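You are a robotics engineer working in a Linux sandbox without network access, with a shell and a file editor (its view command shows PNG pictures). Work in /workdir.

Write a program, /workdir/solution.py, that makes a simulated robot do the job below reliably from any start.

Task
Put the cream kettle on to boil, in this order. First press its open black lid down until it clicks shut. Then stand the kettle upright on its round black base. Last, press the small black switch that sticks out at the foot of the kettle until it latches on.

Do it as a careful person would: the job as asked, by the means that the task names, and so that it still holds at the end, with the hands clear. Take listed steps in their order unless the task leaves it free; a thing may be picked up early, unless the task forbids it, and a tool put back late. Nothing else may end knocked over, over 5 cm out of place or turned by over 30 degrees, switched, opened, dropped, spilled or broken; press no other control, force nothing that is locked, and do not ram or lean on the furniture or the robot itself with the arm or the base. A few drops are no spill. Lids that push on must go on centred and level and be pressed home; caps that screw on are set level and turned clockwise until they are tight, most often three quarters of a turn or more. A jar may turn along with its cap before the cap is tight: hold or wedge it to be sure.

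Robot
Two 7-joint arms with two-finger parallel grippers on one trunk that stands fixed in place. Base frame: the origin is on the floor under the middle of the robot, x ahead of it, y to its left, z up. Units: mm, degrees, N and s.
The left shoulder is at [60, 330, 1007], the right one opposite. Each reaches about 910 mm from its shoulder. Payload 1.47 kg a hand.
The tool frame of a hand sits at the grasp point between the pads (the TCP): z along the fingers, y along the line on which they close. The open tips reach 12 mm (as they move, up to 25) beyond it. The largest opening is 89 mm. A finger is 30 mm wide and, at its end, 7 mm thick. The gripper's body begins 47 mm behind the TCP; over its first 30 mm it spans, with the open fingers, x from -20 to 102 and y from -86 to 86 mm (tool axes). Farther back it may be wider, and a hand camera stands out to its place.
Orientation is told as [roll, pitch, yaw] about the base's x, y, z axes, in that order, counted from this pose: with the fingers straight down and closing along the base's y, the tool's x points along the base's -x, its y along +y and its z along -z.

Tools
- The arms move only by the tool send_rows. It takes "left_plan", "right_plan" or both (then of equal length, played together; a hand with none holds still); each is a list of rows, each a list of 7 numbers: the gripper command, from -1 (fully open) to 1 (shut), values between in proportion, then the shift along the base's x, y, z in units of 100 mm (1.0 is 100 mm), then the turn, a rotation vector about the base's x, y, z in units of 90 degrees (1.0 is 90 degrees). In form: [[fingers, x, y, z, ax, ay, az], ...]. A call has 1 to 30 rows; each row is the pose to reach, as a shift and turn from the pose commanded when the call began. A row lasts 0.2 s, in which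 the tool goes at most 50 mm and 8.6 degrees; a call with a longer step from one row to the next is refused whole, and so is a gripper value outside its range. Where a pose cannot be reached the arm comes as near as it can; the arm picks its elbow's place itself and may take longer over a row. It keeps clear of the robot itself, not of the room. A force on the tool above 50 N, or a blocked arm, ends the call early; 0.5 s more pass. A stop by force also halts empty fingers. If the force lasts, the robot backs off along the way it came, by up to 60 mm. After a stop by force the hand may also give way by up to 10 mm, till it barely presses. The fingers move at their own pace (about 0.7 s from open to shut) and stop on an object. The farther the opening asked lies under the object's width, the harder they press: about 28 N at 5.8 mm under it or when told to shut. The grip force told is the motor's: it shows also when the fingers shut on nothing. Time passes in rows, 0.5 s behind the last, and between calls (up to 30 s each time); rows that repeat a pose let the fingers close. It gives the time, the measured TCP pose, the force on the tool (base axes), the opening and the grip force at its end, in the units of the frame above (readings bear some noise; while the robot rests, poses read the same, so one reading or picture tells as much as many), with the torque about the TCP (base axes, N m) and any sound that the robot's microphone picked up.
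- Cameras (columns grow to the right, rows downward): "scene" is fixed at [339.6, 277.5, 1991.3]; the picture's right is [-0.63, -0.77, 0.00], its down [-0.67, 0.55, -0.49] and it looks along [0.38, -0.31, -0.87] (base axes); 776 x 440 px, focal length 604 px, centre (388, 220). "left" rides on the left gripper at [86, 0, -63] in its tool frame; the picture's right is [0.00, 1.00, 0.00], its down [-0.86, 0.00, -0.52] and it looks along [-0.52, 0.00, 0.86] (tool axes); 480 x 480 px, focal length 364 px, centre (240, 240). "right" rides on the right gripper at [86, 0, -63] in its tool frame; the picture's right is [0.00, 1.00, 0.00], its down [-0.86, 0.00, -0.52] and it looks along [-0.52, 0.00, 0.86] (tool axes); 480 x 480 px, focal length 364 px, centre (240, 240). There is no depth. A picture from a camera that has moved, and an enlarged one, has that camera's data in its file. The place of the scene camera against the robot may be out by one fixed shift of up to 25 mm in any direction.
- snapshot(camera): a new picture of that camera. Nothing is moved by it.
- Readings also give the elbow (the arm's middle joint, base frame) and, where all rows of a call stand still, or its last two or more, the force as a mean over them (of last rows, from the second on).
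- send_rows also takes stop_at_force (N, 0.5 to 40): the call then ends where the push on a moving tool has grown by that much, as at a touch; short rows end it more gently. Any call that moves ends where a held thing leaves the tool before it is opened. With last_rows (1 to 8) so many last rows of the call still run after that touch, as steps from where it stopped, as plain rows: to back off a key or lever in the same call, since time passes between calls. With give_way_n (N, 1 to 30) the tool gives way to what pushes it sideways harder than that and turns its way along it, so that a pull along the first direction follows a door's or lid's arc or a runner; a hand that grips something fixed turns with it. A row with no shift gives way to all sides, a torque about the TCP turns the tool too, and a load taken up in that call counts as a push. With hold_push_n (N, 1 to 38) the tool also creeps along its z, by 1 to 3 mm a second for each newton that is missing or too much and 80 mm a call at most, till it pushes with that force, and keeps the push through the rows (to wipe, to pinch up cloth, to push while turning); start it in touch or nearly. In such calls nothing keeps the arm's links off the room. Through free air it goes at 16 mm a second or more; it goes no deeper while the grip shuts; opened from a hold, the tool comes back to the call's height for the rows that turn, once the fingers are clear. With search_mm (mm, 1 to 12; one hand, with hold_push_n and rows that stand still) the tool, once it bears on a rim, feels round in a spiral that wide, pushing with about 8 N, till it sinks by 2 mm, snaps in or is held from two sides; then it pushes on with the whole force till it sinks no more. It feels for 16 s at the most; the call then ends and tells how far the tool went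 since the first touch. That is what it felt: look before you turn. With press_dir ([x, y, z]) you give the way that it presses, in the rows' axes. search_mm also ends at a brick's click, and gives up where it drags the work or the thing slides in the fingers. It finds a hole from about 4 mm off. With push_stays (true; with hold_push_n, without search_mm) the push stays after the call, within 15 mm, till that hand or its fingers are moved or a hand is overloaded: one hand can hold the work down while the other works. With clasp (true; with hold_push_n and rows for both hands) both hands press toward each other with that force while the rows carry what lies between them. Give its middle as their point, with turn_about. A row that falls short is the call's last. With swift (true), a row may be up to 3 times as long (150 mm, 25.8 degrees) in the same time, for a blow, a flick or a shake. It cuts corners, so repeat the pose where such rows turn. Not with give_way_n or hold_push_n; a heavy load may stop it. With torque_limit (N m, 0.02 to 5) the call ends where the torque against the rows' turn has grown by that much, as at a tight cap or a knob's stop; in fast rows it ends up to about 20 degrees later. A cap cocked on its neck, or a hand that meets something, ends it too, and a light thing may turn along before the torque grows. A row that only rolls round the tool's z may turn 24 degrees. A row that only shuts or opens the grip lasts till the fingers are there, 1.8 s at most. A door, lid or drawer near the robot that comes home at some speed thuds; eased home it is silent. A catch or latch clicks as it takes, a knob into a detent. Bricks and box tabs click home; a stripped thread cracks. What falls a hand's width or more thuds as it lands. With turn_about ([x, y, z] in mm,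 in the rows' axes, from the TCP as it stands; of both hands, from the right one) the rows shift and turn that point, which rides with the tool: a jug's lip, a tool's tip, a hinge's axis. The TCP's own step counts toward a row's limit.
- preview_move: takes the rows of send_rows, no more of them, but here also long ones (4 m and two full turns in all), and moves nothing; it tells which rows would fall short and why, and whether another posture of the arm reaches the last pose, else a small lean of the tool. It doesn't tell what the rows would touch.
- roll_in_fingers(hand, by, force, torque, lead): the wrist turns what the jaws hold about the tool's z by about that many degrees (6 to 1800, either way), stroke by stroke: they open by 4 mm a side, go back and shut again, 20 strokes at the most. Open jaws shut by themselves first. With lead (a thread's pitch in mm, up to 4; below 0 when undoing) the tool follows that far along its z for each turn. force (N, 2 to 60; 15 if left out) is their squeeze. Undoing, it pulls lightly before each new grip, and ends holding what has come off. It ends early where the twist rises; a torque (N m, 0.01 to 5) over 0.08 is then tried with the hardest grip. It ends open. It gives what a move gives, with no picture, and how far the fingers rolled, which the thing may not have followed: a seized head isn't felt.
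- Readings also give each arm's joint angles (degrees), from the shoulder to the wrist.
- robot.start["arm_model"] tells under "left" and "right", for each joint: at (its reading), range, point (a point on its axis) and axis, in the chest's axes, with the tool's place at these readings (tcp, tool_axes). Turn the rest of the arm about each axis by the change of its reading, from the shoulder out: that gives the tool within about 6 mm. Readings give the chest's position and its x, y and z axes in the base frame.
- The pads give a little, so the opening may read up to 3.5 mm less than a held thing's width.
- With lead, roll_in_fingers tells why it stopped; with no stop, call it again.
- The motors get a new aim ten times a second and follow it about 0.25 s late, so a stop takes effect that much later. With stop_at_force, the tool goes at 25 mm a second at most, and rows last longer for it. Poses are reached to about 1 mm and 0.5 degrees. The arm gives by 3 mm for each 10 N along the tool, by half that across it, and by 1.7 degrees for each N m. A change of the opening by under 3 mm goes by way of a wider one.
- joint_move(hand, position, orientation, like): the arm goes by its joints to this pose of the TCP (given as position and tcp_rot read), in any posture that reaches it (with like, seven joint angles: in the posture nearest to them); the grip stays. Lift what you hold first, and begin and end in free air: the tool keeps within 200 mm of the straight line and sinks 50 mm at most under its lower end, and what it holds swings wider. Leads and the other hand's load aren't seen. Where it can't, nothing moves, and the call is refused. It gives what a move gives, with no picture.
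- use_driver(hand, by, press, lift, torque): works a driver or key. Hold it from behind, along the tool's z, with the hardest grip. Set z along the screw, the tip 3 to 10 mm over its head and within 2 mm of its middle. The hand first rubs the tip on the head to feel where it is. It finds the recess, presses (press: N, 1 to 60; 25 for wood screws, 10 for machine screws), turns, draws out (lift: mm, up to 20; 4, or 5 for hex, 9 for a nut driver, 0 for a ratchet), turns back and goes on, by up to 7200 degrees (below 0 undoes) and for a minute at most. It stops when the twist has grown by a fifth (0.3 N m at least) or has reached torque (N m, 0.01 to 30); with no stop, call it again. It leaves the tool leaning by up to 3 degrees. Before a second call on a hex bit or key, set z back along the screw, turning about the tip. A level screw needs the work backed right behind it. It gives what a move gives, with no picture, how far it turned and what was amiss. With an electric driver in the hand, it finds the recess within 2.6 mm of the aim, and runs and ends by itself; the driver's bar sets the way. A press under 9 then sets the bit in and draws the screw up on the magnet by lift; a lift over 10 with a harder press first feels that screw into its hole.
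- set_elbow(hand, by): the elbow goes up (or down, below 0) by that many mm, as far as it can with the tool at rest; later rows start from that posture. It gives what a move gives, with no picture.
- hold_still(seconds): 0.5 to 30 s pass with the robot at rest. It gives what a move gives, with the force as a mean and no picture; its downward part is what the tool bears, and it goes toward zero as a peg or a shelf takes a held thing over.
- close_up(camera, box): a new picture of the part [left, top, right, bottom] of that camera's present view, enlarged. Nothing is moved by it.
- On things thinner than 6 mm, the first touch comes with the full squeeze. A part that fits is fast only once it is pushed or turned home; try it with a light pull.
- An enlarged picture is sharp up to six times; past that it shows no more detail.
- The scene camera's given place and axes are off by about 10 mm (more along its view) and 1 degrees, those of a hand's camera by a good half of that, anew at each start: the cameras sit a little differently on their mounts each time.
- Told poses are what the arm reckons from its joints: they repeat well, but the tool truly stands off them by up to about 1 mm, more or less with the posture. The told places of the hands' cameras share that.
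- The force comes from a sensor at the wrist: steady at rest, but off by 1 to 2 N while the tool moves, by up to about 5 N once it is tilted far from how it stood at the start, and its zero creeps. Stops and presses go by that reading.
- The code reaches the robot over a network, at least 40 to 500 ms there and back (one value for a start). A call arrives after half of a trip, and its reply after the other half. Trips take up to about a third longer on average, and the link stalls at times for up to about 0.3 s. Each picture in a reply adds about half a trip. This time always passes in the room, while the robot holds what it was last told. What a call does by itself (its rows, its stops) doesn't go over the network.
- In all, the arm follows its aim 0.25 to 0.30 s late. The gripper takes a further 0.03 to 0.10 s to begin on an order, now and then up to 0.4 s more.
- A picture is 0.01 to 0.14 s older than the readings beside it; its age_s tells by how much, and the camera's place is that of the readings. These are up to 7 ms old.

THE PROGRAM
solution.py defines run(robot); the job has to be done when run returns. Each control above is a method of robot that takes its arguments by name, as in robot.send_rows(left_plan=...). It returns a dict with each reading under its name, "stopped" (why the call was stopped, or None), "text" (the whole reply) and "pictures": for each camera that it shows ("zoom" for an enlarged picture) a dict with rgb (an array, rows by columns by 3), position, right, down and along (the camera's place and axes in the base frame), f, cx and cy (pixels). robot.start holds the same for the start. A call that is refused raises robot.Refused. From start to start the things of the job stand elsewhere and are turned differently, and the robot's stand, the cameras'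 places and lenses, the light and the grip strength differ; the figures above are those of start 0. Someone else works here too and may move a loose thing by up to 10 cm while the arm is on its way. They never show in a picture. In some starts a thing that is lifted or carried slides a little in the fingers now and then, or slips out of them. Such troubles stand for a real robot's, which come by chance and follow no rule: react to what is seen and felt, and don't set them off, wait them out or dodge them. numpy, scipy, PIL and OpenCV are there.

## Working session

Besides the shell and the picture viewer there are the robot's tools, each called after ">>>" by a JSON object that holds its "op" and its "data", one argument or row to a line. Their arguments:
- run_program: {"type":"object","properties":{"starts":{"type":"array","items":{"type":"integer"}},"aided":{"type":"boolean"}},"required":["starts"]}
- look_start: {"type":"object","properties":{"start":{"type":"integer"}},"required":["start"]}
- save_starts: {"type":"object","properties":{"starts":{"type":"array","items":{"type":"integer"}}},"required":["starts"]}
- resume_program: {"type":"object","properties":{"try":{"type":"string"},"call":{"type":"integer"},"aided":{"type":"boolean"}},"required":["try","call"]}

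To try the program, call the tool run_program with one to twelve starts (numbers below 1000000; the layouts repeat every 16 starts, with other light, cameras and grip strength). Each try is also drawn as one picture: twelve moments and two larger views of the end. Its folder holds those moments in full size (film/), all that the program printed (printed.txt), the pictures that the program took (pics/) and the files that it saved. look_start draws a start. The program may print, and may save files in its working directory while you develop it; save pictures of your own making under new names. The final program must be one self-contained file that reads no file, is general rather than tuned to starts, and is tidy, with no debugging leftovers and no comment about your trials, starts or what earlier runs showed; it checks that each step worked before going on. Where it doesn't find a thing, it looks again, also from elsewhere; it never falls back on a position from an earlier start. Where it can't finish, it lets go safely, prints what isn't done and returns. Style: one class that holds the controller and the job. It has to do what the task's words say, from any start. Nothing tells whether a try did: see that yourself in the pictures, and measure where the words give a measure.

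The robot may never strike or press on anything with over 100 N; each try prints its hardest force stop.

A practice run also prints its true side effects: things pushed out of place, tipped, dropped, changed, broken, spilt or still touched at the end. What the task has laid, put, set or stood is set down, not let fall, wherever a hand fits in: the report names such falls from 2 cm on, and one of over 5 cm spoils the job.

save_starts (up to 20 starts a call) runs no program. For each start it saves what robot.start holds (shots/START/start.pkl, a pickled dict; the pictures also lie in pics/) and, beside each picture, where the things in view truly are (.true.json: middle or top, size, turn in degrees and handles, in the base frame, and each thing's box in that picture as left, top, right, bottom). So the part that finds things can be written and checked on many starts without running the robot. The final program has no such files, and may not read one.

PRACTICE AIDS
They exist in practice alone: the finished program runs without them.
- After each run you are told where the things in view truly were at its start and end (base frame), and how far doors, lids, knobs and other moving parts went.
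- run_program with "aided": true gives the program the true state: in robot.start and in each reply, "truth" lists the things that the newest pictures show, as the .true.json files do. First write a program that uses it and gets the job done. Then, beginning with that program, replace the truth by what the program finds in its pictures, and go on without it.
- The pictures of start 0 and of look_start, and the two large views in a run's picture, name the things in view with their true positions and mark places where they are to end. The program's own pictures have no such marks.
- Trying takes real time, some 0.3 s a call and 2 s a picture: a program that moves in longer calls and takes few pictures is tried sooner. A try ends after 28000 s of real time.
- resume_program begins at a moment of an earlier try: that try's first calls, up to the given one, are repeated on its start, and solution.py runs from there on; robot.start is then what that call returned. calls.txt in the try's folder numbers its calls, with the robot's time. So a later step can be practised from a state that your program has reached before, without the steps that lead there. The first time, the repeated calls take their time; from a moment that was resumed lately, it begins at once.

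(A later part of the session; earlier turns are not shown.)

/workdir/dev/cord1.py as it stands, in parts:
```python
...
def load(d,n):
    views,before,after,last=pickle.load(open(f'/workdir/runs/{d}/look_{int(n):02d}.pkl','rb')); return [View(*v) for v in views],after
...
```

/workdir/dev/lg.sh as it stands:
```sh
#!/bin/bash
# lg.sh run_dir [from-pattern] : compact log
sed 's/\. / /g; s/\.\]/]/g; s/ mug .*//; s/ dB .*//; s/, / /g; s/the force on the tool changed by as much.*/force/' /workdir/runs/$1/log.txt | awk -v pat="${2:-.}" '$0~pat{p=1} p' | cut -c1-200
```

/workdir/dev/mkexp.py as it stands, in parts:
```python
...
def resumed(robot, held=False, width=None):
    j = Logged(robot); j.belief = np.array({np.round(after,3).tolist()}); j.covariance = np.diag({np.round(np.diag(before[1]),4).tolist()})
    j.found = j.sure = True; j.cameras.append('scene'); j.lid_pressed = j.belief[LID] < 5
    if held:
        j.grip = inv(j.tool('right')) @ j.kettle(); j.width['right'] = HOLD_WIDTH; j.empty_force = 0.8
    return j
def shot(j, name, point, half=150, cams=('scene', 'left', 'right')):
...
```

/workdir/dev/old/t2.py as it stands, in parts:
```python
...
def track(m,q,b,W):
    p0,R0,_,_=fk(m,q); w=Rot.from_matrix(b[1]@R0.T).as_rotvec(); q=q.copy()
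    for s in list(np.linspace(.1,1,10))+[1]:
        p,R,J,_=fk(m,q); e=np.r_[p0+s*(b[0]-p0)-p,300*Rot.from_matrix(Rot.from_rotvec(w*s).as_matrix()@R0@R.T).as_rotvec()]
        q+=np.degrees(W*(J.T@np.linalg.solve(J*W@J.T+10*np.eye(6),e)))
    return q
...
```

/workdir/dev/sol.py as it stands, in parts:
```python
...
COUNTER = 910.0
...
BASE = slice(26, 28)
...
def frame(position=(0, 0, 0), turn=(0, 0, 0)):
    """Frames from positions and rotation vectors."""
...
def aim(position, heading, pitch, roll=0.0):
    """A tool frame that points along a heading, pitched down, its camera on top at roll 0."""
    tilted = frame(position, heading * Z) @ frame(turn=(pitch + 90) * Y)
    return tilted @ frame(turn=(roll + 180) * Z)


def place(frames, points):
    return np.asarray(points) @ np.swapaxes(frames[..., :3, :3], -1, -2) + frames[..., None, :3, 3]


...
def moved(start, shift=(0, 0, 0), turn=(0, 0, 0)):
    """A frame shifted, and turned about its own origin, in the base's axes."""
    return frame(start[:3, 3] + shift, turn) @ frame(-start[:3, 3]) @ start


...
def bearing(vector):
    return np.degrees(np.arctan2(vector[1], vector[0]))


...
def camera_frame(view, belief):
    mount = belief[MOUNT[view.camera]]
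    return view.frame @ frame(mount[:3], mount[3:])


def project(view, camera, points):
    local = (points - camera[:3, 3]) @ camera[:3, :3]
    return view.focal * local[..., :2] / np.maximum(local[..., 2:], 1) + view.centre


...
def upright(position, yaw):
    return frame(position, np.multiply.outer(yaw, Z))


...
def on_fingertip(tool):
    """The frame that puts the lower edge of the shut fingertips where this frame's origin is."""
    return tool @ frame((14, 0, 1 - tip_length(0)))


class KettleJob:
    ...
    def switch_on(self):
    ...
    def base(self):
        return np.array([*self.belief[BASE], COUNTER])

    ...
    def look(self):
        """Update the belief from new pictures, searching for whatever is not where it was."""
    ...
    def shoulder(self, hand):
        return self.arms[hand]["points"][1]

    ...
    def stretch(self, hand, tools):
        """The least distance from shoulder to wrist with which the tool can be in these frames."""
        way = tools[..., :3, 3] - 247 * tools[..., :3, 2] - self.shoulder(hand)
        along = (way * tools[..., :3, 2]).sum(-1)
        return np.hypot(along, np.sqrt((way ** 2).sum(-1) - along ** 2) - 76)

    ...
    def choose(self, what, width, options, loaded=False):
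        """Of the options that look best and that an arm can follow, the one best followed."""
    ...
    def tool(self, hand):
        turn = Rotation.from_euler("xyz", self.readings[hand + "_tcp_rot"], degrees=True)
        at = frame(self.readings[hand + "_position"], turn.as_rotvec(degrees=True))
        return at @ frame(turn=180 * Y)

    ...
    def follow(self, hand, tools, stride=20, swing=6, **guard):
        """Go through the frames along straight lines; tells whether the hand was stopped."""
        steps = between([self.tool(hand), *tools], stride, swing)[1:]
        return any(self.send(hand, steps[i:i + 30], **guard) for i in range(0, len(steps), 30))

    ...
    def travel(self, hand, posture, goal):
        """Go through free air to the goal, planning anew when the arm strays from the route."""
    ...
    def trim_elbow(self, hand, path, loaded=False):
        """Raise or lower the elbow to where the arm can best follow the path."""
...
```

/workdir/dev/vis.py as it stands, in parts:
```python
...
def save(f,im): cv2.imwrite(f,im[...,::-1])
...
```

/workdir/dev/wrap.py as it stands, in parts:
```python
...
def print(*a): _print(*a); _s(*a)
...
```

```bash
cd /workdir/dev; cat > top.py <<'EOF'
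"""top.py run:look ... : each camera's picture warped onto the plane z=counter+h round the base (x up, y left)"""
from cord1 import *
rows=[]
for a in sys.argv[1:]:
    d,n=a.split(':'); views,b=load(d,n); base=np.array([*b[BASE],COUNTER]); print(a,b[BASE].round())
    c=np.array([960,base[1]//10*10+40,COUNTER+20]) if not rows else c
    g=np.stack(np.meshgrid(np.arange(160,-160,-1.),np.arange(200,-200,-1.),[0],indexing='ij'),-1)[:,:,0]+c; t=[]
    for v in views:
        u=project(v,camera_frame(v,b),g).astype(np.float32)-.5
        im=cv2.remap(v.rgb,u[...,0],u[...,1],cv2.INTER_CUBIC); im=(255*(im/255.)**.6).astype(np.uint8); t.append(im)
    rows.append(np.hstack(t))
Image.fromarray(np.vstack(rows)).save('/tmp/s.png')
EOF
grep -o 'LOOK [0-9]* \|dB.*' ../runs/017_start23/log.txt | paste - - | head -0; python top.py 017_start23:0 017_start23:10 017_start23:22; grep -i 'base' ../runs/017_start23/printed.txt | head -3
```

```text
017_start23:0 [ 979. -135.]
017_start23:10 [1012. -147.]
017_start23:22 [1011. -146.]
Not done: standing the kettle on its base, switching it on
```

View /tmp/s.png

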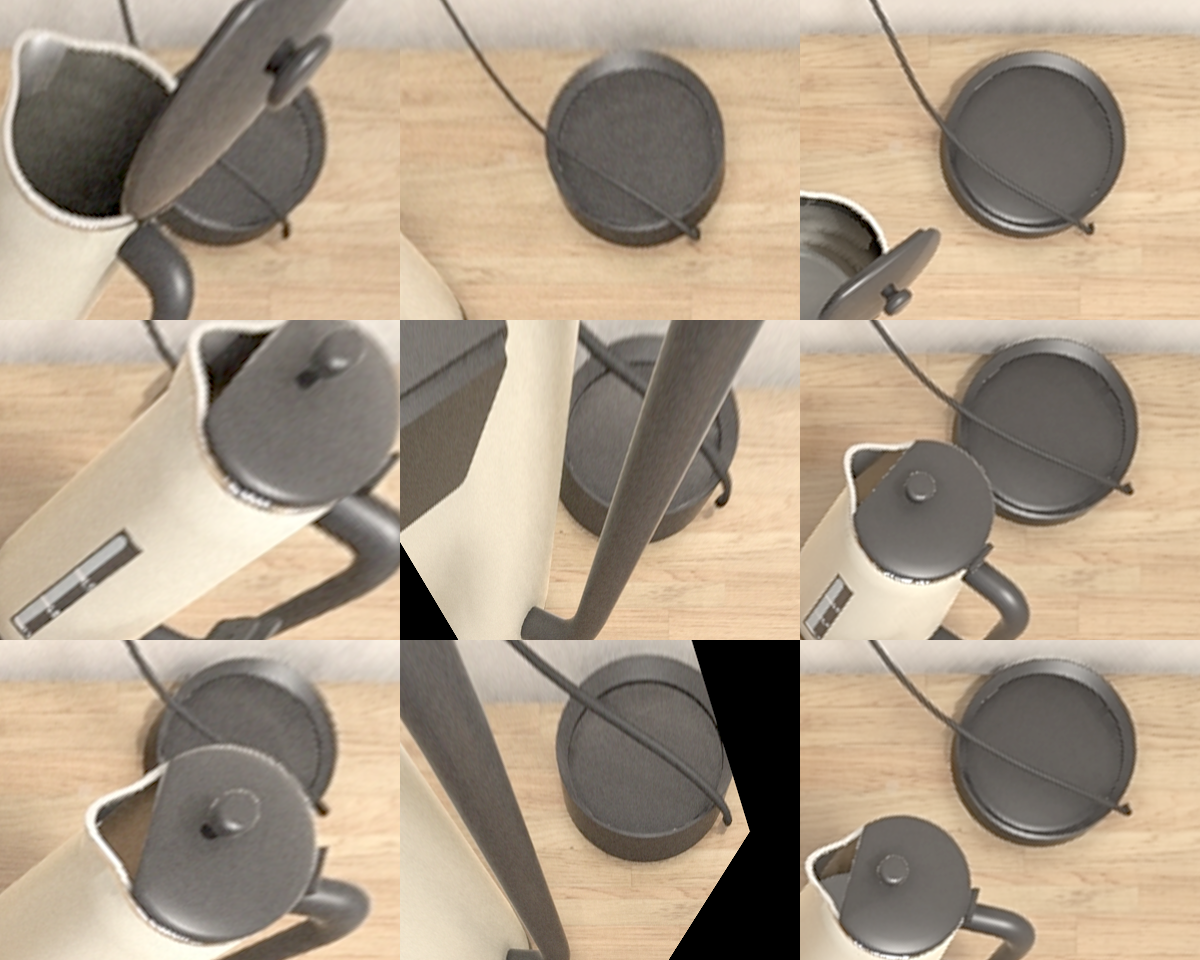

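```bash
cd /workdir/dev; tail -9 ../runs/027_start29/calls.txt | tr '\n' ';'; cat > e8.py <<'EOF'
def run(robot):
    j = resumed(robot); j.width['right'] = 80; j.mug = upright((594, -238, 910), 70); j.find_mug = lambda v: None
    try: j.switch_on()
    except RuntimeError as e: print(e)
    print(j.clicked); j.robot.hold_still(seconds=5)
    shot(j, 'a', j.base() + 30 * Z, 130)
EOF
python mkexp.py 027_start29 9 e8.py
```

```text
151 223.4 s snapshot;152 223.8 s snapshot;153 224.3 s snapshot;154 225.7 s snapshot;155 226.2 s close_up;156 226.6 s snapshot;157 227.0 s close_up;158 227.4 s snapshot;159 227.8 s close_up;
```

>>> {"op": "resume_program", "data": {
  "try": "027_start29",
  "call": 153,
  "aided": true
}}

```text
start 29: the program ran to its end; ended at 265 s after 25 calls; force stops 0; side effects: none; picture: runs/030_start29/film.png
truly, at the start (base frame, mm): kettle lid middle [618.0, 100.0, 1166.0], turned to 81.8 degrees (shut 0.0, open 82.0); kettle middle [622.0, 121.0, 1008.0], turned -102.0 degrees; kettle base top [978.0, -49.0, 927.0], turned 89.0 degrees; kettle switch middle [522.0, 118.0, 932.0], turned to 0.0 degrees (shut 0.0, open 14.0)
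truly, at the end (base frame, mm): kettle lid middle [952.0, -41.0, 1128.0], turned to -0.0 degrees (shut 0.0, open 82.0); kettle middle [934.0, -60.0, 1027.0], turned -122.0 degrees; kettle switch middle [839.0, -25.0, 945.0], turned to 14.0 degrees (shut 0.0, open 14.0); kettle base cord middle [961.0, 28.0, 946.0]; kettle base middle [955.0, -24.0, 921.0], turned 71.0 degrees; mug middle [600.0, -220.0, 957.0], turned 70.0 degrees; kettle plug middle [1088.0, 110.0, 1060.0], turned -90.0 degrees
truly, parts that move: kettle lid turns from 0 (shut) to 82 (open) degrees: 81.8 at the start, -0 to 81.8 on the way, -0 at the end; kettle switch turns from 0 (shut) to 14 (open) degrees: 0 at the start, 0 to 14 on the way, 14 at the end; top sink unit drawer slides from 0 (shut) to 475 (open) mm: 0 at the start, 0 to 0 on the way, 0 at the end; second sink unit drawer slides from 0 (shut) to 475 (open) mm: 0 at the start, 0 to 0 on the way, 0 at the end
True
```

View /workdir/runs/030_start29/a.png

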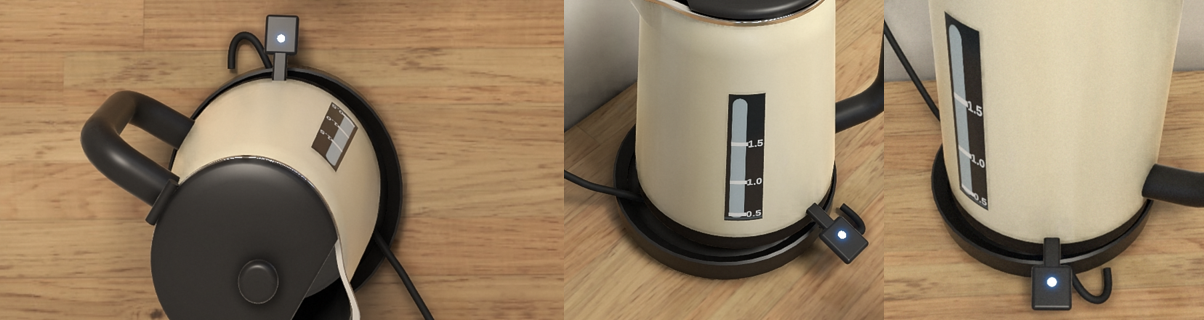

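```bash
cd /workdir/dev; ./lg.sh 030_start29 | tail -6; cat > e9.py <<'EOF'
def u(a): return np.array([np.cos(np.radians(a)), np.sin(np.radians(a)), 0])
def tip(j, spot, pitch=22, off=0): return on_fingertip(aim(spot, bearing(spot - j.shoulder('right')) + off, pitch))
def run(robot):
    j = resumed(robot); j.width['right'] = 0; j.mug = upright((594, -238, 910), 70); j.find_mug = lambda v: None
    B = j.base(); P = np.array([1075, 110, 910.]); S = B + 113 * u(232)
    arc = [P + place(frame(turn=-a * Z), [S - P])[0] for a in (0, 8, 16, 24)]
    def options():
        for off, pitch in product((0, -12, -24), (26, 32, 38, 44)):
            ts = [tip(j, s + 35 * Z, pitch, off) for s in arc]
            path = np.array([moved(ts[0], 30 * Z), *ts, ])
            low = np.array([moved(t, -22 * Z) for t in ts])
            yield j.stretch('right', path).max() - 3 * pitch, 'right', path, (off, pitch)
    plan = j.choose('cord', 0, options()); p = plan.path
    j.travel('right', plan.track[0], p[0]); low = [moved(t, -32 * Z) for t in p[1:]]
    try: j.trim_elbow('right', low)
    except RuntimeError as e: print(e)
    j.follow('right', [p[1], low[0]], stride=3, stop_at_force=4)
    shot(j, 'a', B, 220, ('scene',))
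    for n, t in zip('bcd', low[1:]):
        j.follow('right', [t], stride=3); shot(j, n, B, 220, ('scene',))
    j.follow('right', [moved(j.tool('right'), 12 * u(300)), moved(j.tool('right'), 12 * u(300) + (-20, 0, 70))], stride=6); j.robot.hold_still(seconds=3)
    j.look(); print('moved', j.base() - B); shot(j, 'e', B, 220, ('scene',))
EOF
python mkexp.py 024_start29 1 e9.py
```

```text
LOOK 1 K [948.4 -28.3 930.2 2.7 1.6 -122.5] [-0.1 1] off 8.2 ag 0.97 0.98 0.79 0.76 0.89 fits 1 err [0.1 0 -0 -0.2 -0 -0.1] true -0.0 0.0
13 switch_on r t 247.3 [823 -24 972] F [-1.9 -1.2 6.9] w 0.0 17.9 ['heard: click']
14 switch_on r t 248.7 [822 -24 990] F [-0.7 -0.2 0.3] w 0.0 19.6
15 withdraw r t 254.7 [727 -20 1070] F [-0.9 0.3 0.3] w 0.0 19.6
LOOK 2 K [948.3 -27.8 930.3 2.9 1.4 -122.1] [-0.1 15.7] off 8.1 ag 0.93 0.98 0.79 0.73 0.92 fits 1 err [-0 0.7 0.2 -0 0 -0.1] true -0.0 14.0
True
```

>>> {"op": "resume_program", "data": {
  "try": "024_start29",
  "call": 90,
  "aided": true
}}

```text
start 29: the program crashed; ended at 149 s after 7 calls; force stops 0; side effects: none; picture: runs/031_start29/film.png
truly, at the start (base frame, mm): kettle lid middle [618.0, 100.0, 1166.0], turned to 81.8 degrees (shut 0.0, open 82.0); kettle middle [622.0, 121.0, 1008.0], turned -102.0 degrees; kettle base top [978.0, -49.0, 927.0], turned 89.0 degrees; kettle switch middle [522.0, 118.0, 932.0], turned to 0.0 degrees (shut 0.0, open 14.0)
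truly, at the end (base frame, mm): kettle lid middle [628.0, 148.0, 1109.0], turned to -0.0 degrees (shut 0.0, open 82.0); kettle middle [622.0, 121.0, 1008.0], turned -102.0 degrees; kettle base top [948.0, -31.0, 927.0], turned 74.0 degrees; kettle switch middle [522.0, 118.0, 932.0], turned to 0.0 degrees (shut 0.0, open 14.0); kettle base middle [948.0, -31.0, 921.0], turned 74.0 degrees; kettle base cord middle [955.0, 20.0, 955.0]; top sink unit drawer middle [725.0, -29.0, 778.0], slid to 0.0 (shut 0.0, open 475.0); mug middle [600.0, -220.0, 957.0], turned 70.0 degrees; kettle plug middle [1088.0, 110.0, 1060.0], turned -90.0 degrees; second sink unit drawer middle [725.0, -29.0, 635.0], slid to 0.0 (shut 0.0, open 475.0)
truly, parts that move: kettle lid turns from 0 (shut) to 82 (open) degrees: 81.8 at the start, -0 to 81.8 on the way, -0 at the end; kettle switch turns from 0 (shut) to 14 (open) degrees: 0 at the start, 0 to 0 on the way, 0 at the end; top sink unit drawer slides from 0 (shut) to 475 (open) mm: 0 at the start, 0 to 0 on the way, 0 at the end; second sink unit drawer slides from 0 (shut) to 475 (open) mm: 0 at the start, 0 to 0 on the way, 0 at the end
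Traceback (most recent call last):
  File "solution.py", line 1440, in run
    shot(j, 'a', B, 220, ('scene',))
    ~~~~^^^^^^^^^^^^^^^^^^^^^^^^^^^^
  File "solution.py", line 1417, in shot
    v = j.view(c); cam = camera_frame(v, j.belief); u = project(v, cam, np.array(point, float)); h = half * v.focal / norm(cam[:3, 3] - point)
  File "solution.py", line 1367, in view
    try: v = super().view(camera)
             ~~~~~~~~~~~~^^^^^^^^
  File "solution.py", line 892, in view
    picture = self.robot.snapshot(camera=camera)["pictures"][camera]
              ~~~~~~~~~~~~~~~~~~~^^^^^^^^^^^^^^^
  File "solution.py", line 1363, in snapshot
    for t in o.get('truth', []): me.T[t['name']] = t
                                 ^^^^
AttributeError: 'Logged' object has no attribute 'T'
```

```bash
cd /workdir/dev && wc -l sol.py wrap.py && sed -n 1,420p sol.py
```

```text
 1330 sol.py
   75 wrap.py
 1405 total
"""Put the kettle on to boil: shut its lid, stand it on its base, latch its switch.

Kettle and base are found by fitting the outlines of their black parts to the pictures of all
three cameras; the same fit corrects how the cameras sit on their mounts. Every move is chosen
from a set of candidates that are checked against a model of the arms and of the things on the
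counter. Lengths are in mm, angles in degrees, and a frame is a 4 x 4 matrix.
"""
from collections import namedtuple
from functools import partial
from itertools import product

import cv2
import numpy as np
from numpy.linalg import inv, norm
from scipy.ndimage import map_coordinates
from scipy.spatial.transform import Rotation

X, Y, Z = np.eye(3)
HANDS = ("left", "right")
OTHER = {"left": "right", "right": "left"}
OPEN = 88.8

# The kettle's frame lies in the middle of its foot, with x toward the handle.
COUNTER = 910.0
DISH_FLOOR = 17.0
DISH_RIM = 22.0
LID_OPEN = 82.0
SWITCH_ON = 14.0
SWITCH_SIDE = -60.0
KNOB_TOP = np.array([-74.3, 0.0, 27.3])
PADDLE_TOP = np.array([42.0, 0.0, 3.0])
HANDLE = [(58, 180), (97.6, 180.4), (111.5, 174.7), (121.4, 160.1),
          (126.5, 74.3), (122.6, 58), (110.1, 45.4), (74, 35.5)]

# The belief is one vector: errors of the camera mounts, the kettle, its two joints, the base.
MOUNT = {"left": slice(0, 6), "right": slice(6, 12), "scene": slice(12, 18)}
KETTLE = slice(18, 24)
LID, SWITCH = 24, 25
BASE = slice(26, 28)

View = namedtuple("View", "camera rgb frame focal centre balls fingers")
Fit = namedtuple("Fit", "belief covariance tally")
Plan = namedtuple("Plan", "hand path track choice")


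def frame(position=(0, 0, 0), turn=(0, 0, 0)):
    """Frames from positions and rotation vectors."""
    position, turn = np.broadcast_arrays(np.asarray(position, float), np.asarray(turn, float))
    axes = Rotation.from_rotvec(turn.reshape(-1, 3).copy(), degrees=True).as_matrix()
    result = np.zeros(position.shape[:-1] + (4, 4))
    result[..., :3, :3] = axes.reshape(position.shape + (3,))
    result[..., :3, 3] = position
    result[..., 3, 3] = 1
    return result


def aim(position, heading, pitch, roll=0.0):
    """A tool frame that points along a heading, pitched down, its camera on top at roll 0."""
    tilted = frame(position, heading * Z) @ frame(turn=(pitch + 90) * Y)
    return tilted @ frame(turn=(roll + 180) * Z)


def place(frames, points):
    return np.asarray(points) @ np.swapaxes(frames[..., :3, :3], -1, -2) + frames[..., None, :3, 3]


def difference(start, end):
    """The shift and the rotation vector that lead from one frame to another."""
    axes = end[..., :3, :3] @ np.swapaxes(start[..., :3, :3], -1, -2)
    turn = Rotation.from_matrix(axes.reshape(-1, 3, 3)).as_rotvec(degrees=True)
    return end[..., :3, 3] - start[..., :3, 3], turn.reshape(axes.shape[:-1])


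def moved(start, shift=(0, 0, 0), turn=(0, 0, 0)):
    """A frame shifted, and turned about its own origin, in the base's axes."""
    return frame(start[:3, 3] + shift, turn) @ frame(-start[:3, 3]) @ start


def between(frames, stride, swing):
    """Frames in small steps through the given ones, the first included."""
    steps = [frames[0]]
    for start, end in zip(frames, frames[1:]):
        shift, turn = difference(start, end)
        count = int(max(norm(shift) / stride, norm(turn) / swing)) + 1
        share = np.arange(1, count + 1)[:, None] / count
        steps.extend(moved(start, share * shift, share * turn))
    return np.array(steps)


def unit(vectors):
    return vectors / (norm(vectors, axis=-1, keepdims=True) + 1e-9)


def bearing(vector):
    return np.degrees(np.arctan2(vector[1], vector[0]))


def wrapped(angle):
    return (angle + 180) % 360 - 180


def ring(radius, height, count, middle=0.0):
    angle = np.linspace(0, 2 * np.pi, count + 1)
    return np.column_stack([middle + radius * np.cos(angle), radius * np.sin(angle),
                            np.full(count + 1, height)])


# Signed distances to the solids, each in its own frame.

def to_line(u, v, corners):
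    corners = np.asarray(corners, float)
    edge = np.diff(corners, axis=0)
    u, v = u[..., None] - corners[:-1, 0], v[..., None] - corners[:-1, 1]
    share = np.clip((u * edge[:, 0] + v * edge[:, 1]) / (edge ** 2).sum(1), 0, 1)
    return np.sqrt(((u - share * edge[:, 0]) ** 2 + (v - share * edge[:, 1]) ** 2).min(-1))


def to_turned(points, profile):
    radius, height = np.hypot(points[..., 0], points[..., 1]), points[..., 2]
    radii, heights = np.transpose(profile)
    distance = to_line(radius, height, [(0, heights[0]), *profile, (0, heights[-1])])
    inside = radius < np.interp(height, heights, radii, left=0, right=0)
    return np.where(inside, -distance, distance)


def to_box(points, middle, half):
    excess = np.abs(points - middle) - half
    return norm(np.maximum(excess, 0), axis=-1) + np.minimum(excess.max(-1), 0)


def to_tube(points, corners, radius):
    return np.hypot(to_line(points[..., 0], points[..., 2], corners), points[..., 1]) - radius


def to_lid(points):
    profile = [(51, -7), (52, -3), (58, -2.5), (58, 2.6), (35, 8.1), (5, 10.1)]
    plate = np.maximum(to_turned(points + 60.7 * X, profile), -points[..., 0] - 102.3)
    knob = to_turned(points + 74.3 * X, [(1, 10), (1, 22), (7.1, 22.5)]) - 4.7
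    return np.minimum(plate, knob)


SOLIDS = {
    "body": lambda p: np.minimum(to_turned(p, [(78.2, 15.3), (78.7, 25), (70.8, 100), (59.6, 196)]),
                                 to_tube(p, [(-52, 160), (-68, 186)], 12)),
    "foot": lambda p: to_turned(p, [(76.9, 0), (78.2, 15.3)]),
    "handle": lambda p: to_tube(p, HANDLE, 11.2),
    "lid": to_lid,
    "switch": lambda p: np.minimum(to_box(p, (39.1, 0, 0), (11.1, 10.1, 0)),
                                   to_box(p, (14, 0, 0), (13, 2.5, 0))) - 2.9,
    "base": lambda p: to_turned(p, [(89.5, 0), (90.2, DISH_RIM)]),
    "fingers": lambda p: to_box(np.abs(p + 20 * Z), (0, 48.5, 0), (14.2, 3, 30.1)) - 1,
    "mug": lambda p: np.minimum(to_turned(p, [(48, 0), (48, 96)]),
                                to_box(p, (60, 0, 50), (20, 16, 38))),
}
KETTLE_PARTS = ("body", "foot", "handle", "lid", "switch")


def wire(corners, radius=0.0, spacing=5.0):
    """Rows of point, tangent and radius along a line whose sides can show as an outline."""
    rows = []
    for start, end in zip(np.array(corners, float), np.array(corners[1:], float)):
        count = max(1, round(norm(end - start) / spacing))
        rows += [[*(start + (end - start) * (i + 0.5) / count), *unit(end - start), radius]
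                 for i in range(count)]
    return rows


def lid_edge(radius, height):
    return np.maximum(ring(radius, height, 64, -60.7), (-102.3, -np.inf, -np.inf))


WIRES = {part: np.array(rows) for part, rows in {
    "foot": wire(ring(76.9, 0, 72)) + wire(ring(78.2, 15.3, 72)),
    "handle": wire([(x, 0, z) for x, z in [(75, 180.2), *HANDLE[1:-1], (90, 39.9)]], 11.2, 4),
    "lid": (wire(lid_edge(58, 2.6)) + wire(lid_edge(58, -2.5)) + wire(lid_edge(51, -7))
            + wire(ring(7.1, 22.5, 16, -74.3), 4.7)),
    "switch": wire([(28, -10.1, 0), (50.2, -10.1, 0), (50.2, 10.1, 0), (28, 10.1, 0)], 2.9, 2.5),
    "base": wire(ring(89.5, 0, 80)) + wire(ring(90.2, DISH_RIM, 80)),
    "fingers": sum((wire([(-14.2, 45.5 * s, -16), (-14.2, 45.5 * s, 10.2), (14.2, 45.4 * s, 10.2),
                          (14.2, 51.5 * s, 10.0), (14.2, 51.5 * s, 0)], 1, 2)
                    for s in (-1, 1)), []),
}.items()}


def kettle_frames(kettle, lid=0.0, switch=0.0):
    hinge = frame((61, 0, 199), lid * Y)
    pivot = frame(turn=SWITCH_SIDE * Z) @ frame((72, 0, 22), switch * Y)
    return dict(body=kettle, foot=kettle, handle=kettle, lid=kettle @ hinge, switch=kettle @ pivot)


def thing_frames(belief):
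    x, y, z, lean_x, lean_y, yaw = belief[KETTLE]
    kettle = frame((x, y, z), (lean_x, lean_y, 0)) @ frame(turn=yaw * Z)
    return dict(kettle_frames(kettle, belief[LID], belief[SWITCH]),
                base=frame((*belief[BASE], COUNTER)))


def distances(frames, points):
    """Distances from points to each of the solids that the frames place."""
    return np.stack([SOLIDS[part]((points - at[:3, 3]) @ at[:3, :3])
                     for part, at in frames.items()], -1)


def first_hits(frames, eye, points):
    """The name of the solid that the ray through each point meets first, or ''."""
    far, way = norm(points - eye, axis=1), unit(points - eye)
    run = np.maximum(far - 350, 20)
    hits = np.full(len(points), "", "U8")
    live = np.arange(len(points))
    while len(live):
        gaps = distances(frames, eye + run[live, None] * way[live])
        gap = gaps.min(1)
        met = gap < 0.1
        hits[live[met]] = np.array(list(frames))[gaps.argmin(1)[met]]
        run[live] += np.maximum(gap, 2)
        live = live[~met & (run[live] < far[live] + 500)]
    return hits


# The hand as a set of balls, in rows of x, y, z, radius and whether the ball is black.

def tip_length(width):
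    return np.sqrt(55 ** 2 - (width / 2 - 8.9) ** 2) - 30.6


def finger_balls(width):
    y, z = width / 2, tip_length(width)
    balls = [(x, y + 3.6, z - back, 3.7)
             for x in (-11.8, -4, 4, 11.8) for back in range(3, 42, 6)]
    balls += [(x, y + 7, z - back, 6.5) for x in (-4, 4) for back in (20, 29, 38)]
    balls += [(x, y + 10, z - 46, 7) for x in (-10, 0, 10)]
    return np.array([(x, side * y, z, r, 1) for x, y, z, r in balls for side in (-1, 1)])


def palm_balls(width):
    y, z = width / 2, tip_length(width)
    links = [(0, y + 18, z - 53, 11), (0, y + 27, z - 62, 10), (0, 0.6 * y + 55, -46 - 0.7 * y, 9),
             (-9, y / 2 + 15, z / 2 - 58, 9), (9, y / 2 + 15, z / 2 - 58, 9)]
    balls = [(x, side * y, z, r, 1) for x, y, z, r in links for side in (-1, 1)]
    balls += [(-42, 0, -107, 25, 1), (90, 0, -78, 24, 1), (58, 0, -112, 14, 1)]
    balls += [(x, y, -64, 16, 0) for x in (-8, 8) for y in (-42, -21, 0, 21, 42)]
    balls += [(0, y, -97, 32, 0) for y in (-28, 0, 28)] + [(0, y, -138, 41, 0) for y in (-15, 15)]
    return np.array(balls + [(0, 0, z, 45, 0) for z in (-180, -220, -262)])


def placed_balls(frames, balls):
    middles = place(frames, balls[:, :3])
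    return np.concatenate([middles, np.broadcast_to(balls[:, 3:], middles.shape[:-1] + (2,))], -1)


def hand_balls(tools, width):
    return placed_balls(tools, np.vstack([finger_balls(width), palm_balls(width)]))


def clearance(frames, balls):
    return (distances(frames, balls[..., :3]).min(-1) - balls[..., 3]).min(-1)


# Pictures.

def camera_frame(view, belief):
    mount = belief[MOUNT[view.camera]]
    return view.frame @ frame(mount[:3], mount[3:])


def project(view, camera, points):
    local = (points - camera[:3, 3]) @ camera[:3, :3]
    return view.focal * local[..., :2] / np.maximum(local[..., 2:], 1) + view.centre


def behind_robot(view, eye, points):
    """Which points the robot hides, or backs with one of its black parts."""
    middles, radii, black = view.balls[:, :3] - eye, view.balls[:, 3], view.balls[:, 4] > 0
    along = unit(points - eye) @ middles.T
    aside = (middles ** 2).sum(1) - along ** 2
    crossed = (aside < (radii + 2 + 0.012 * along) ** 2) & (along > radii + 15)
    return (crossed & (black | (along < norm(points - eye, axis=1)[:, None]))).any(1)


def outlines(view, belief):
    """For each black part, the points and normals (in its frame) of its outline on light ground."""
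    frames = dict(thing_frames(belief), **view.fingers)
    eye = camera_frame(view, belief)[:3, 3]
    names, points, normals = [], [], []
    for part in frames.keys() & WIRES.keys():
        middle, tangent, radius = np.split(WIRES[part], [3, 6], axis=1)
        middle = place(frames[part], middle)
        side = unit(np.cross(tangent @ frames[part][:3, :3].T, middle - eye))
        names += [part] * 2 * len(side)
        points += [middle + radius * side, middle - radius * side]
        normals += [side, -side]
    names, points, normals = np.array(names), np.vstack(points), np.vstack(normals)
    pixels = project(view, camera_frame(view, belief), points)
    keep = ((pixels > 4) & (pixels < np.array(view.rgb.shape[1::-1]) - 4)).all(1)
    keep &= (names == "fingers") | ~behind_robot(view, eye, points)
    margin = np.maximum(2.5 * norm(points - eye, axis=1, keepdims=True) / view.focal, 2)
    for offset in (0.7, margin, -1.5):
        hits = first_hits(frames, eye, (points + offset * normals)[keep])
        light = (hits == "") | ((hits == "body") & (names[keep] != "lid"))
        keep[keep] = light if np.min(offset) > 0 else hits == names[keep]
    return {part: (place(inv(frames[part]), points[keep & (names == part)]),
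                   normals[keep & (names == part)] @ frames[part][:3, :3])
            for part in sorted(set(names[keep]))}


def find_edges(view, pixels, normals, reach):
    """How far along each normal the picture steps from black to light, and whether it does."""
    steps = np.arange(-reach - 1, reach + 2.6, 0.25)
    across = normals[:, ::-1] * (1, -1)
    spots = (pixels[:, None, None] + steps[:, None, None] * normals[:, None, None]
             + np.array([-1, 0, 1])[:, None] * across[:, None, None] - 0.5)
    red = map_coordinates(view.rgb[..., 0], [spots[..., 1], spots[..., 0]], float,
                          order=1, mode="nearest").mean(2)
    inner, outer, beyond, steps = red[:, :-14], red[:, 8:-6], red[:, 14:], steps[4:-10]
    rise, ground = outer - inner, np.minimum(outer, beyond)
    merit = (ground - inner) * (inner < 0.72 * ground) * np.exp(-0.5 * (steps / reach) ** 2)
    best = merit.argmax(1)[:, None]
    weight = np.maximum(rise - 0.5 * np.take_along_axis(rise, best, 1), 0)
    weight *= np.abs(steps - steps[best]) < 1.3
    blur = 0.2  # blur eats into black things by this many pixels
    return (weight * steps).sum(1) / (weight.sum(1) + 1e-9) + blur, merit.max(1) > 12


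def fit_outlines(views, belief, covariance, reaches):
    """The belief that lays the outlines on the pictures' edges, sought over shrinking reaches.

    The tally gives, for each camera and part, how many outline points lie on an edge, of how many.
    """
    prior, stiffness, belief = belief, inv(covariance), belief.copy()
    for reach in reaches:
        trials = belief + 0.01 * np.vstack([np.zeros(len(belief)), np.eye(len(belief))])
        things = [thing_frames(trial) for trial in trials]
        slopes, misses, weights, scales, tally = [], [], [], [], {}
        for view in views:
            cameras = [camera_frame(view, trial) for trial in trials]
            for part, (points, normals) in outlines(view, belief).items():
                frames = [{**each, **view.fingers}[part] for each in things]
                pixels = np.array([project(view, camera, place(at, points))
                                   for camera, at in zip(cameras, frames)])
                out = project(view, cameras[0], place(frames[0], points + 0.1 * normals))
                out = unit(out - pixels[0])
                size = norm(place(frames[0], points[:1]) - cameras[0][:3, 3]) / view.focal
                span = np.clip(round(reach / size), 3, 30)
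                miss, seen = find_edges(view, pixels[0], out, span)
                noise = np.hypot(0.4, 0.4 / size)
                slopes.append(((pixels[1:] - pixels[0]) * out).sum(-1).T / 0.01)
                misses.append(miss)
                trust = 0.15 if part == "fingers" else 1
                weights.append(trust * seen / noise ** 2 / (2 + len(miss) / 12))
                scales.append(np.full(len(miss), span / 3))
                tally[view.camera, part] = np.sum(seen & (np.abs(miss) < 2.5 * noise)), len(miss)
        if not tally:
            return Fit(prior, covariance, tally)
        slopes, misses, weights, scales = map(np.concatenate, (slopes, misses, weights, scales))
        step = np.zeros(len(belief))
        for widen in (3, 2, 1.5, 1, 1, 1):
            robust = weights / (1 + ((misses - slopes @ step) / (widen * scales)) ** 2) ** 2
            robust /= np.maximum(scales / 2, 1)
            information = stiffness + (slopes.T * robust) @ slopes
            pull = (slopes.T * robust) @ misses + stiffness @ (prior - belief)
            step = np.linalg.solve(information, pull)
        belief += step
    return Fit(belief, inv(information), tally)


def agreement(fit, parts, cameras=MOUNT):
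    """The share of these parts' outline that lies on edges; low where little of it shows."""
    counts = [fit.tally.get(key, (0, 0)) for key in product(cameras, parts)]
    on_edge, total = np.sum(counts, axis=0)
    return on_edge / (total + 4)


def kettle_agreement(fit):
    return min(agreement(fit, KETTLE_PARTS), agreement(fit, ["handle", "switch"]) + 0.1)


def colour_maps(view, belief, known):
    """Evidence from -1 to 1 for each colour; 0 where the robot or a known kettle is in the way."""
    camera = camera_frame(view, belief)
    red, green, blue = cv2.split(cv2.GaussianBlur(view.rgb.astype(np.float32), (0, 0), 1.5) + 1)
    wood = (red > 1.25 * blue) & (red < 1.6 * green) & (red > np.percentile(red, 40))
    wood = wood if wood.any() else red > 0
    black = np.clip((0.5 - red / np.median(red[wood])) / 0.1, -1, 1)
    pale = np.clip((blue / red - np.median((blue / red)[wood]) - 0.08) / 0.05, -1, 1)
    ruddy = np.clip((red / green / np.median((red / green)[wood]) - 1.18) / 0.15, -0.3, 1)
    maps = dict(black=black, light=-black, cream=np.minimum(pale, -black), red=ruddy)
    usable = np.ones(red.shape, np.float32)
    for ball in np.vstack([view.balls, *known]):
        depth = (ball[:3] - camera[:3, 3]) @ camera[:3, 2]
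        if depth > ball[3] + 15:
            middle = tuple(int(v) for v in project(view, camera, ball[:3]))
            cv2.circle(usable, middle, int(1.15 * view.focal * ball[3] / depth) + 2, 0, -1)
    usable[[0, -1]] = usable[:, [0, -1]] = 0
    return {colour: evidence * usable for colour, evidence in maps.items()}


def kettle_pattern(lid):
    """Groups of colour, points and least facing of the camera, by which the kettle is searched."""
    parts = kettle_frames(np.eye(4), lid)
    bar = WIRES["handle"][::4, :3]
    return [("black", place(parts["lid"], np.vstack([ring(38, 3, 9, -60), [(-60, 0, 3)]])), -2),
            ("black", bar, -0.5),
            ("black", place(parts["switch"], ring(5, 0, 3, 38)), -0.3),
            ("light", np.vstack([bar[3:-2] + 30 * Y, bar[3:-2] - 30 * Y]), -0.5),
            ("light", ring(110, 0, 14), -0.2),
            ("cream", np.vstack([ring(76, 45, 14), ring(70, 110, 14), ring(63, 165, 14)]), 0.1),
            ("cream", np.vstack([ring(78, 30, 12), ring(62, 180, 12)]), 0.1)]


BASE_PATTERN = [("black", ring(75, 18, 16), -2), ("black", ring(35, 18, 8), -2),
                ("light", ring(112, 5, 16), -2)]
MUG_PATTERN = [("red", np.vstack([ring(40, height, 12) for height in (15, 45, 72)]), 0.2),
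               ("red", np.array([(52, 0, 76), (62, 0, 72), (70, 0, 62), (71, 0, 48)]), -0.7)]


def search(views, belief, pattern, spots, yaws=(0,), known=()):
    """Rows of score, x, y, z and yaw for the places that fit the pattern best."""
    scores = np.zeros((len(yaws), len(spots)))
    for view in views:
        camera, maps = camera_frame(view, belief), colour_maps(view, belief, known)
```

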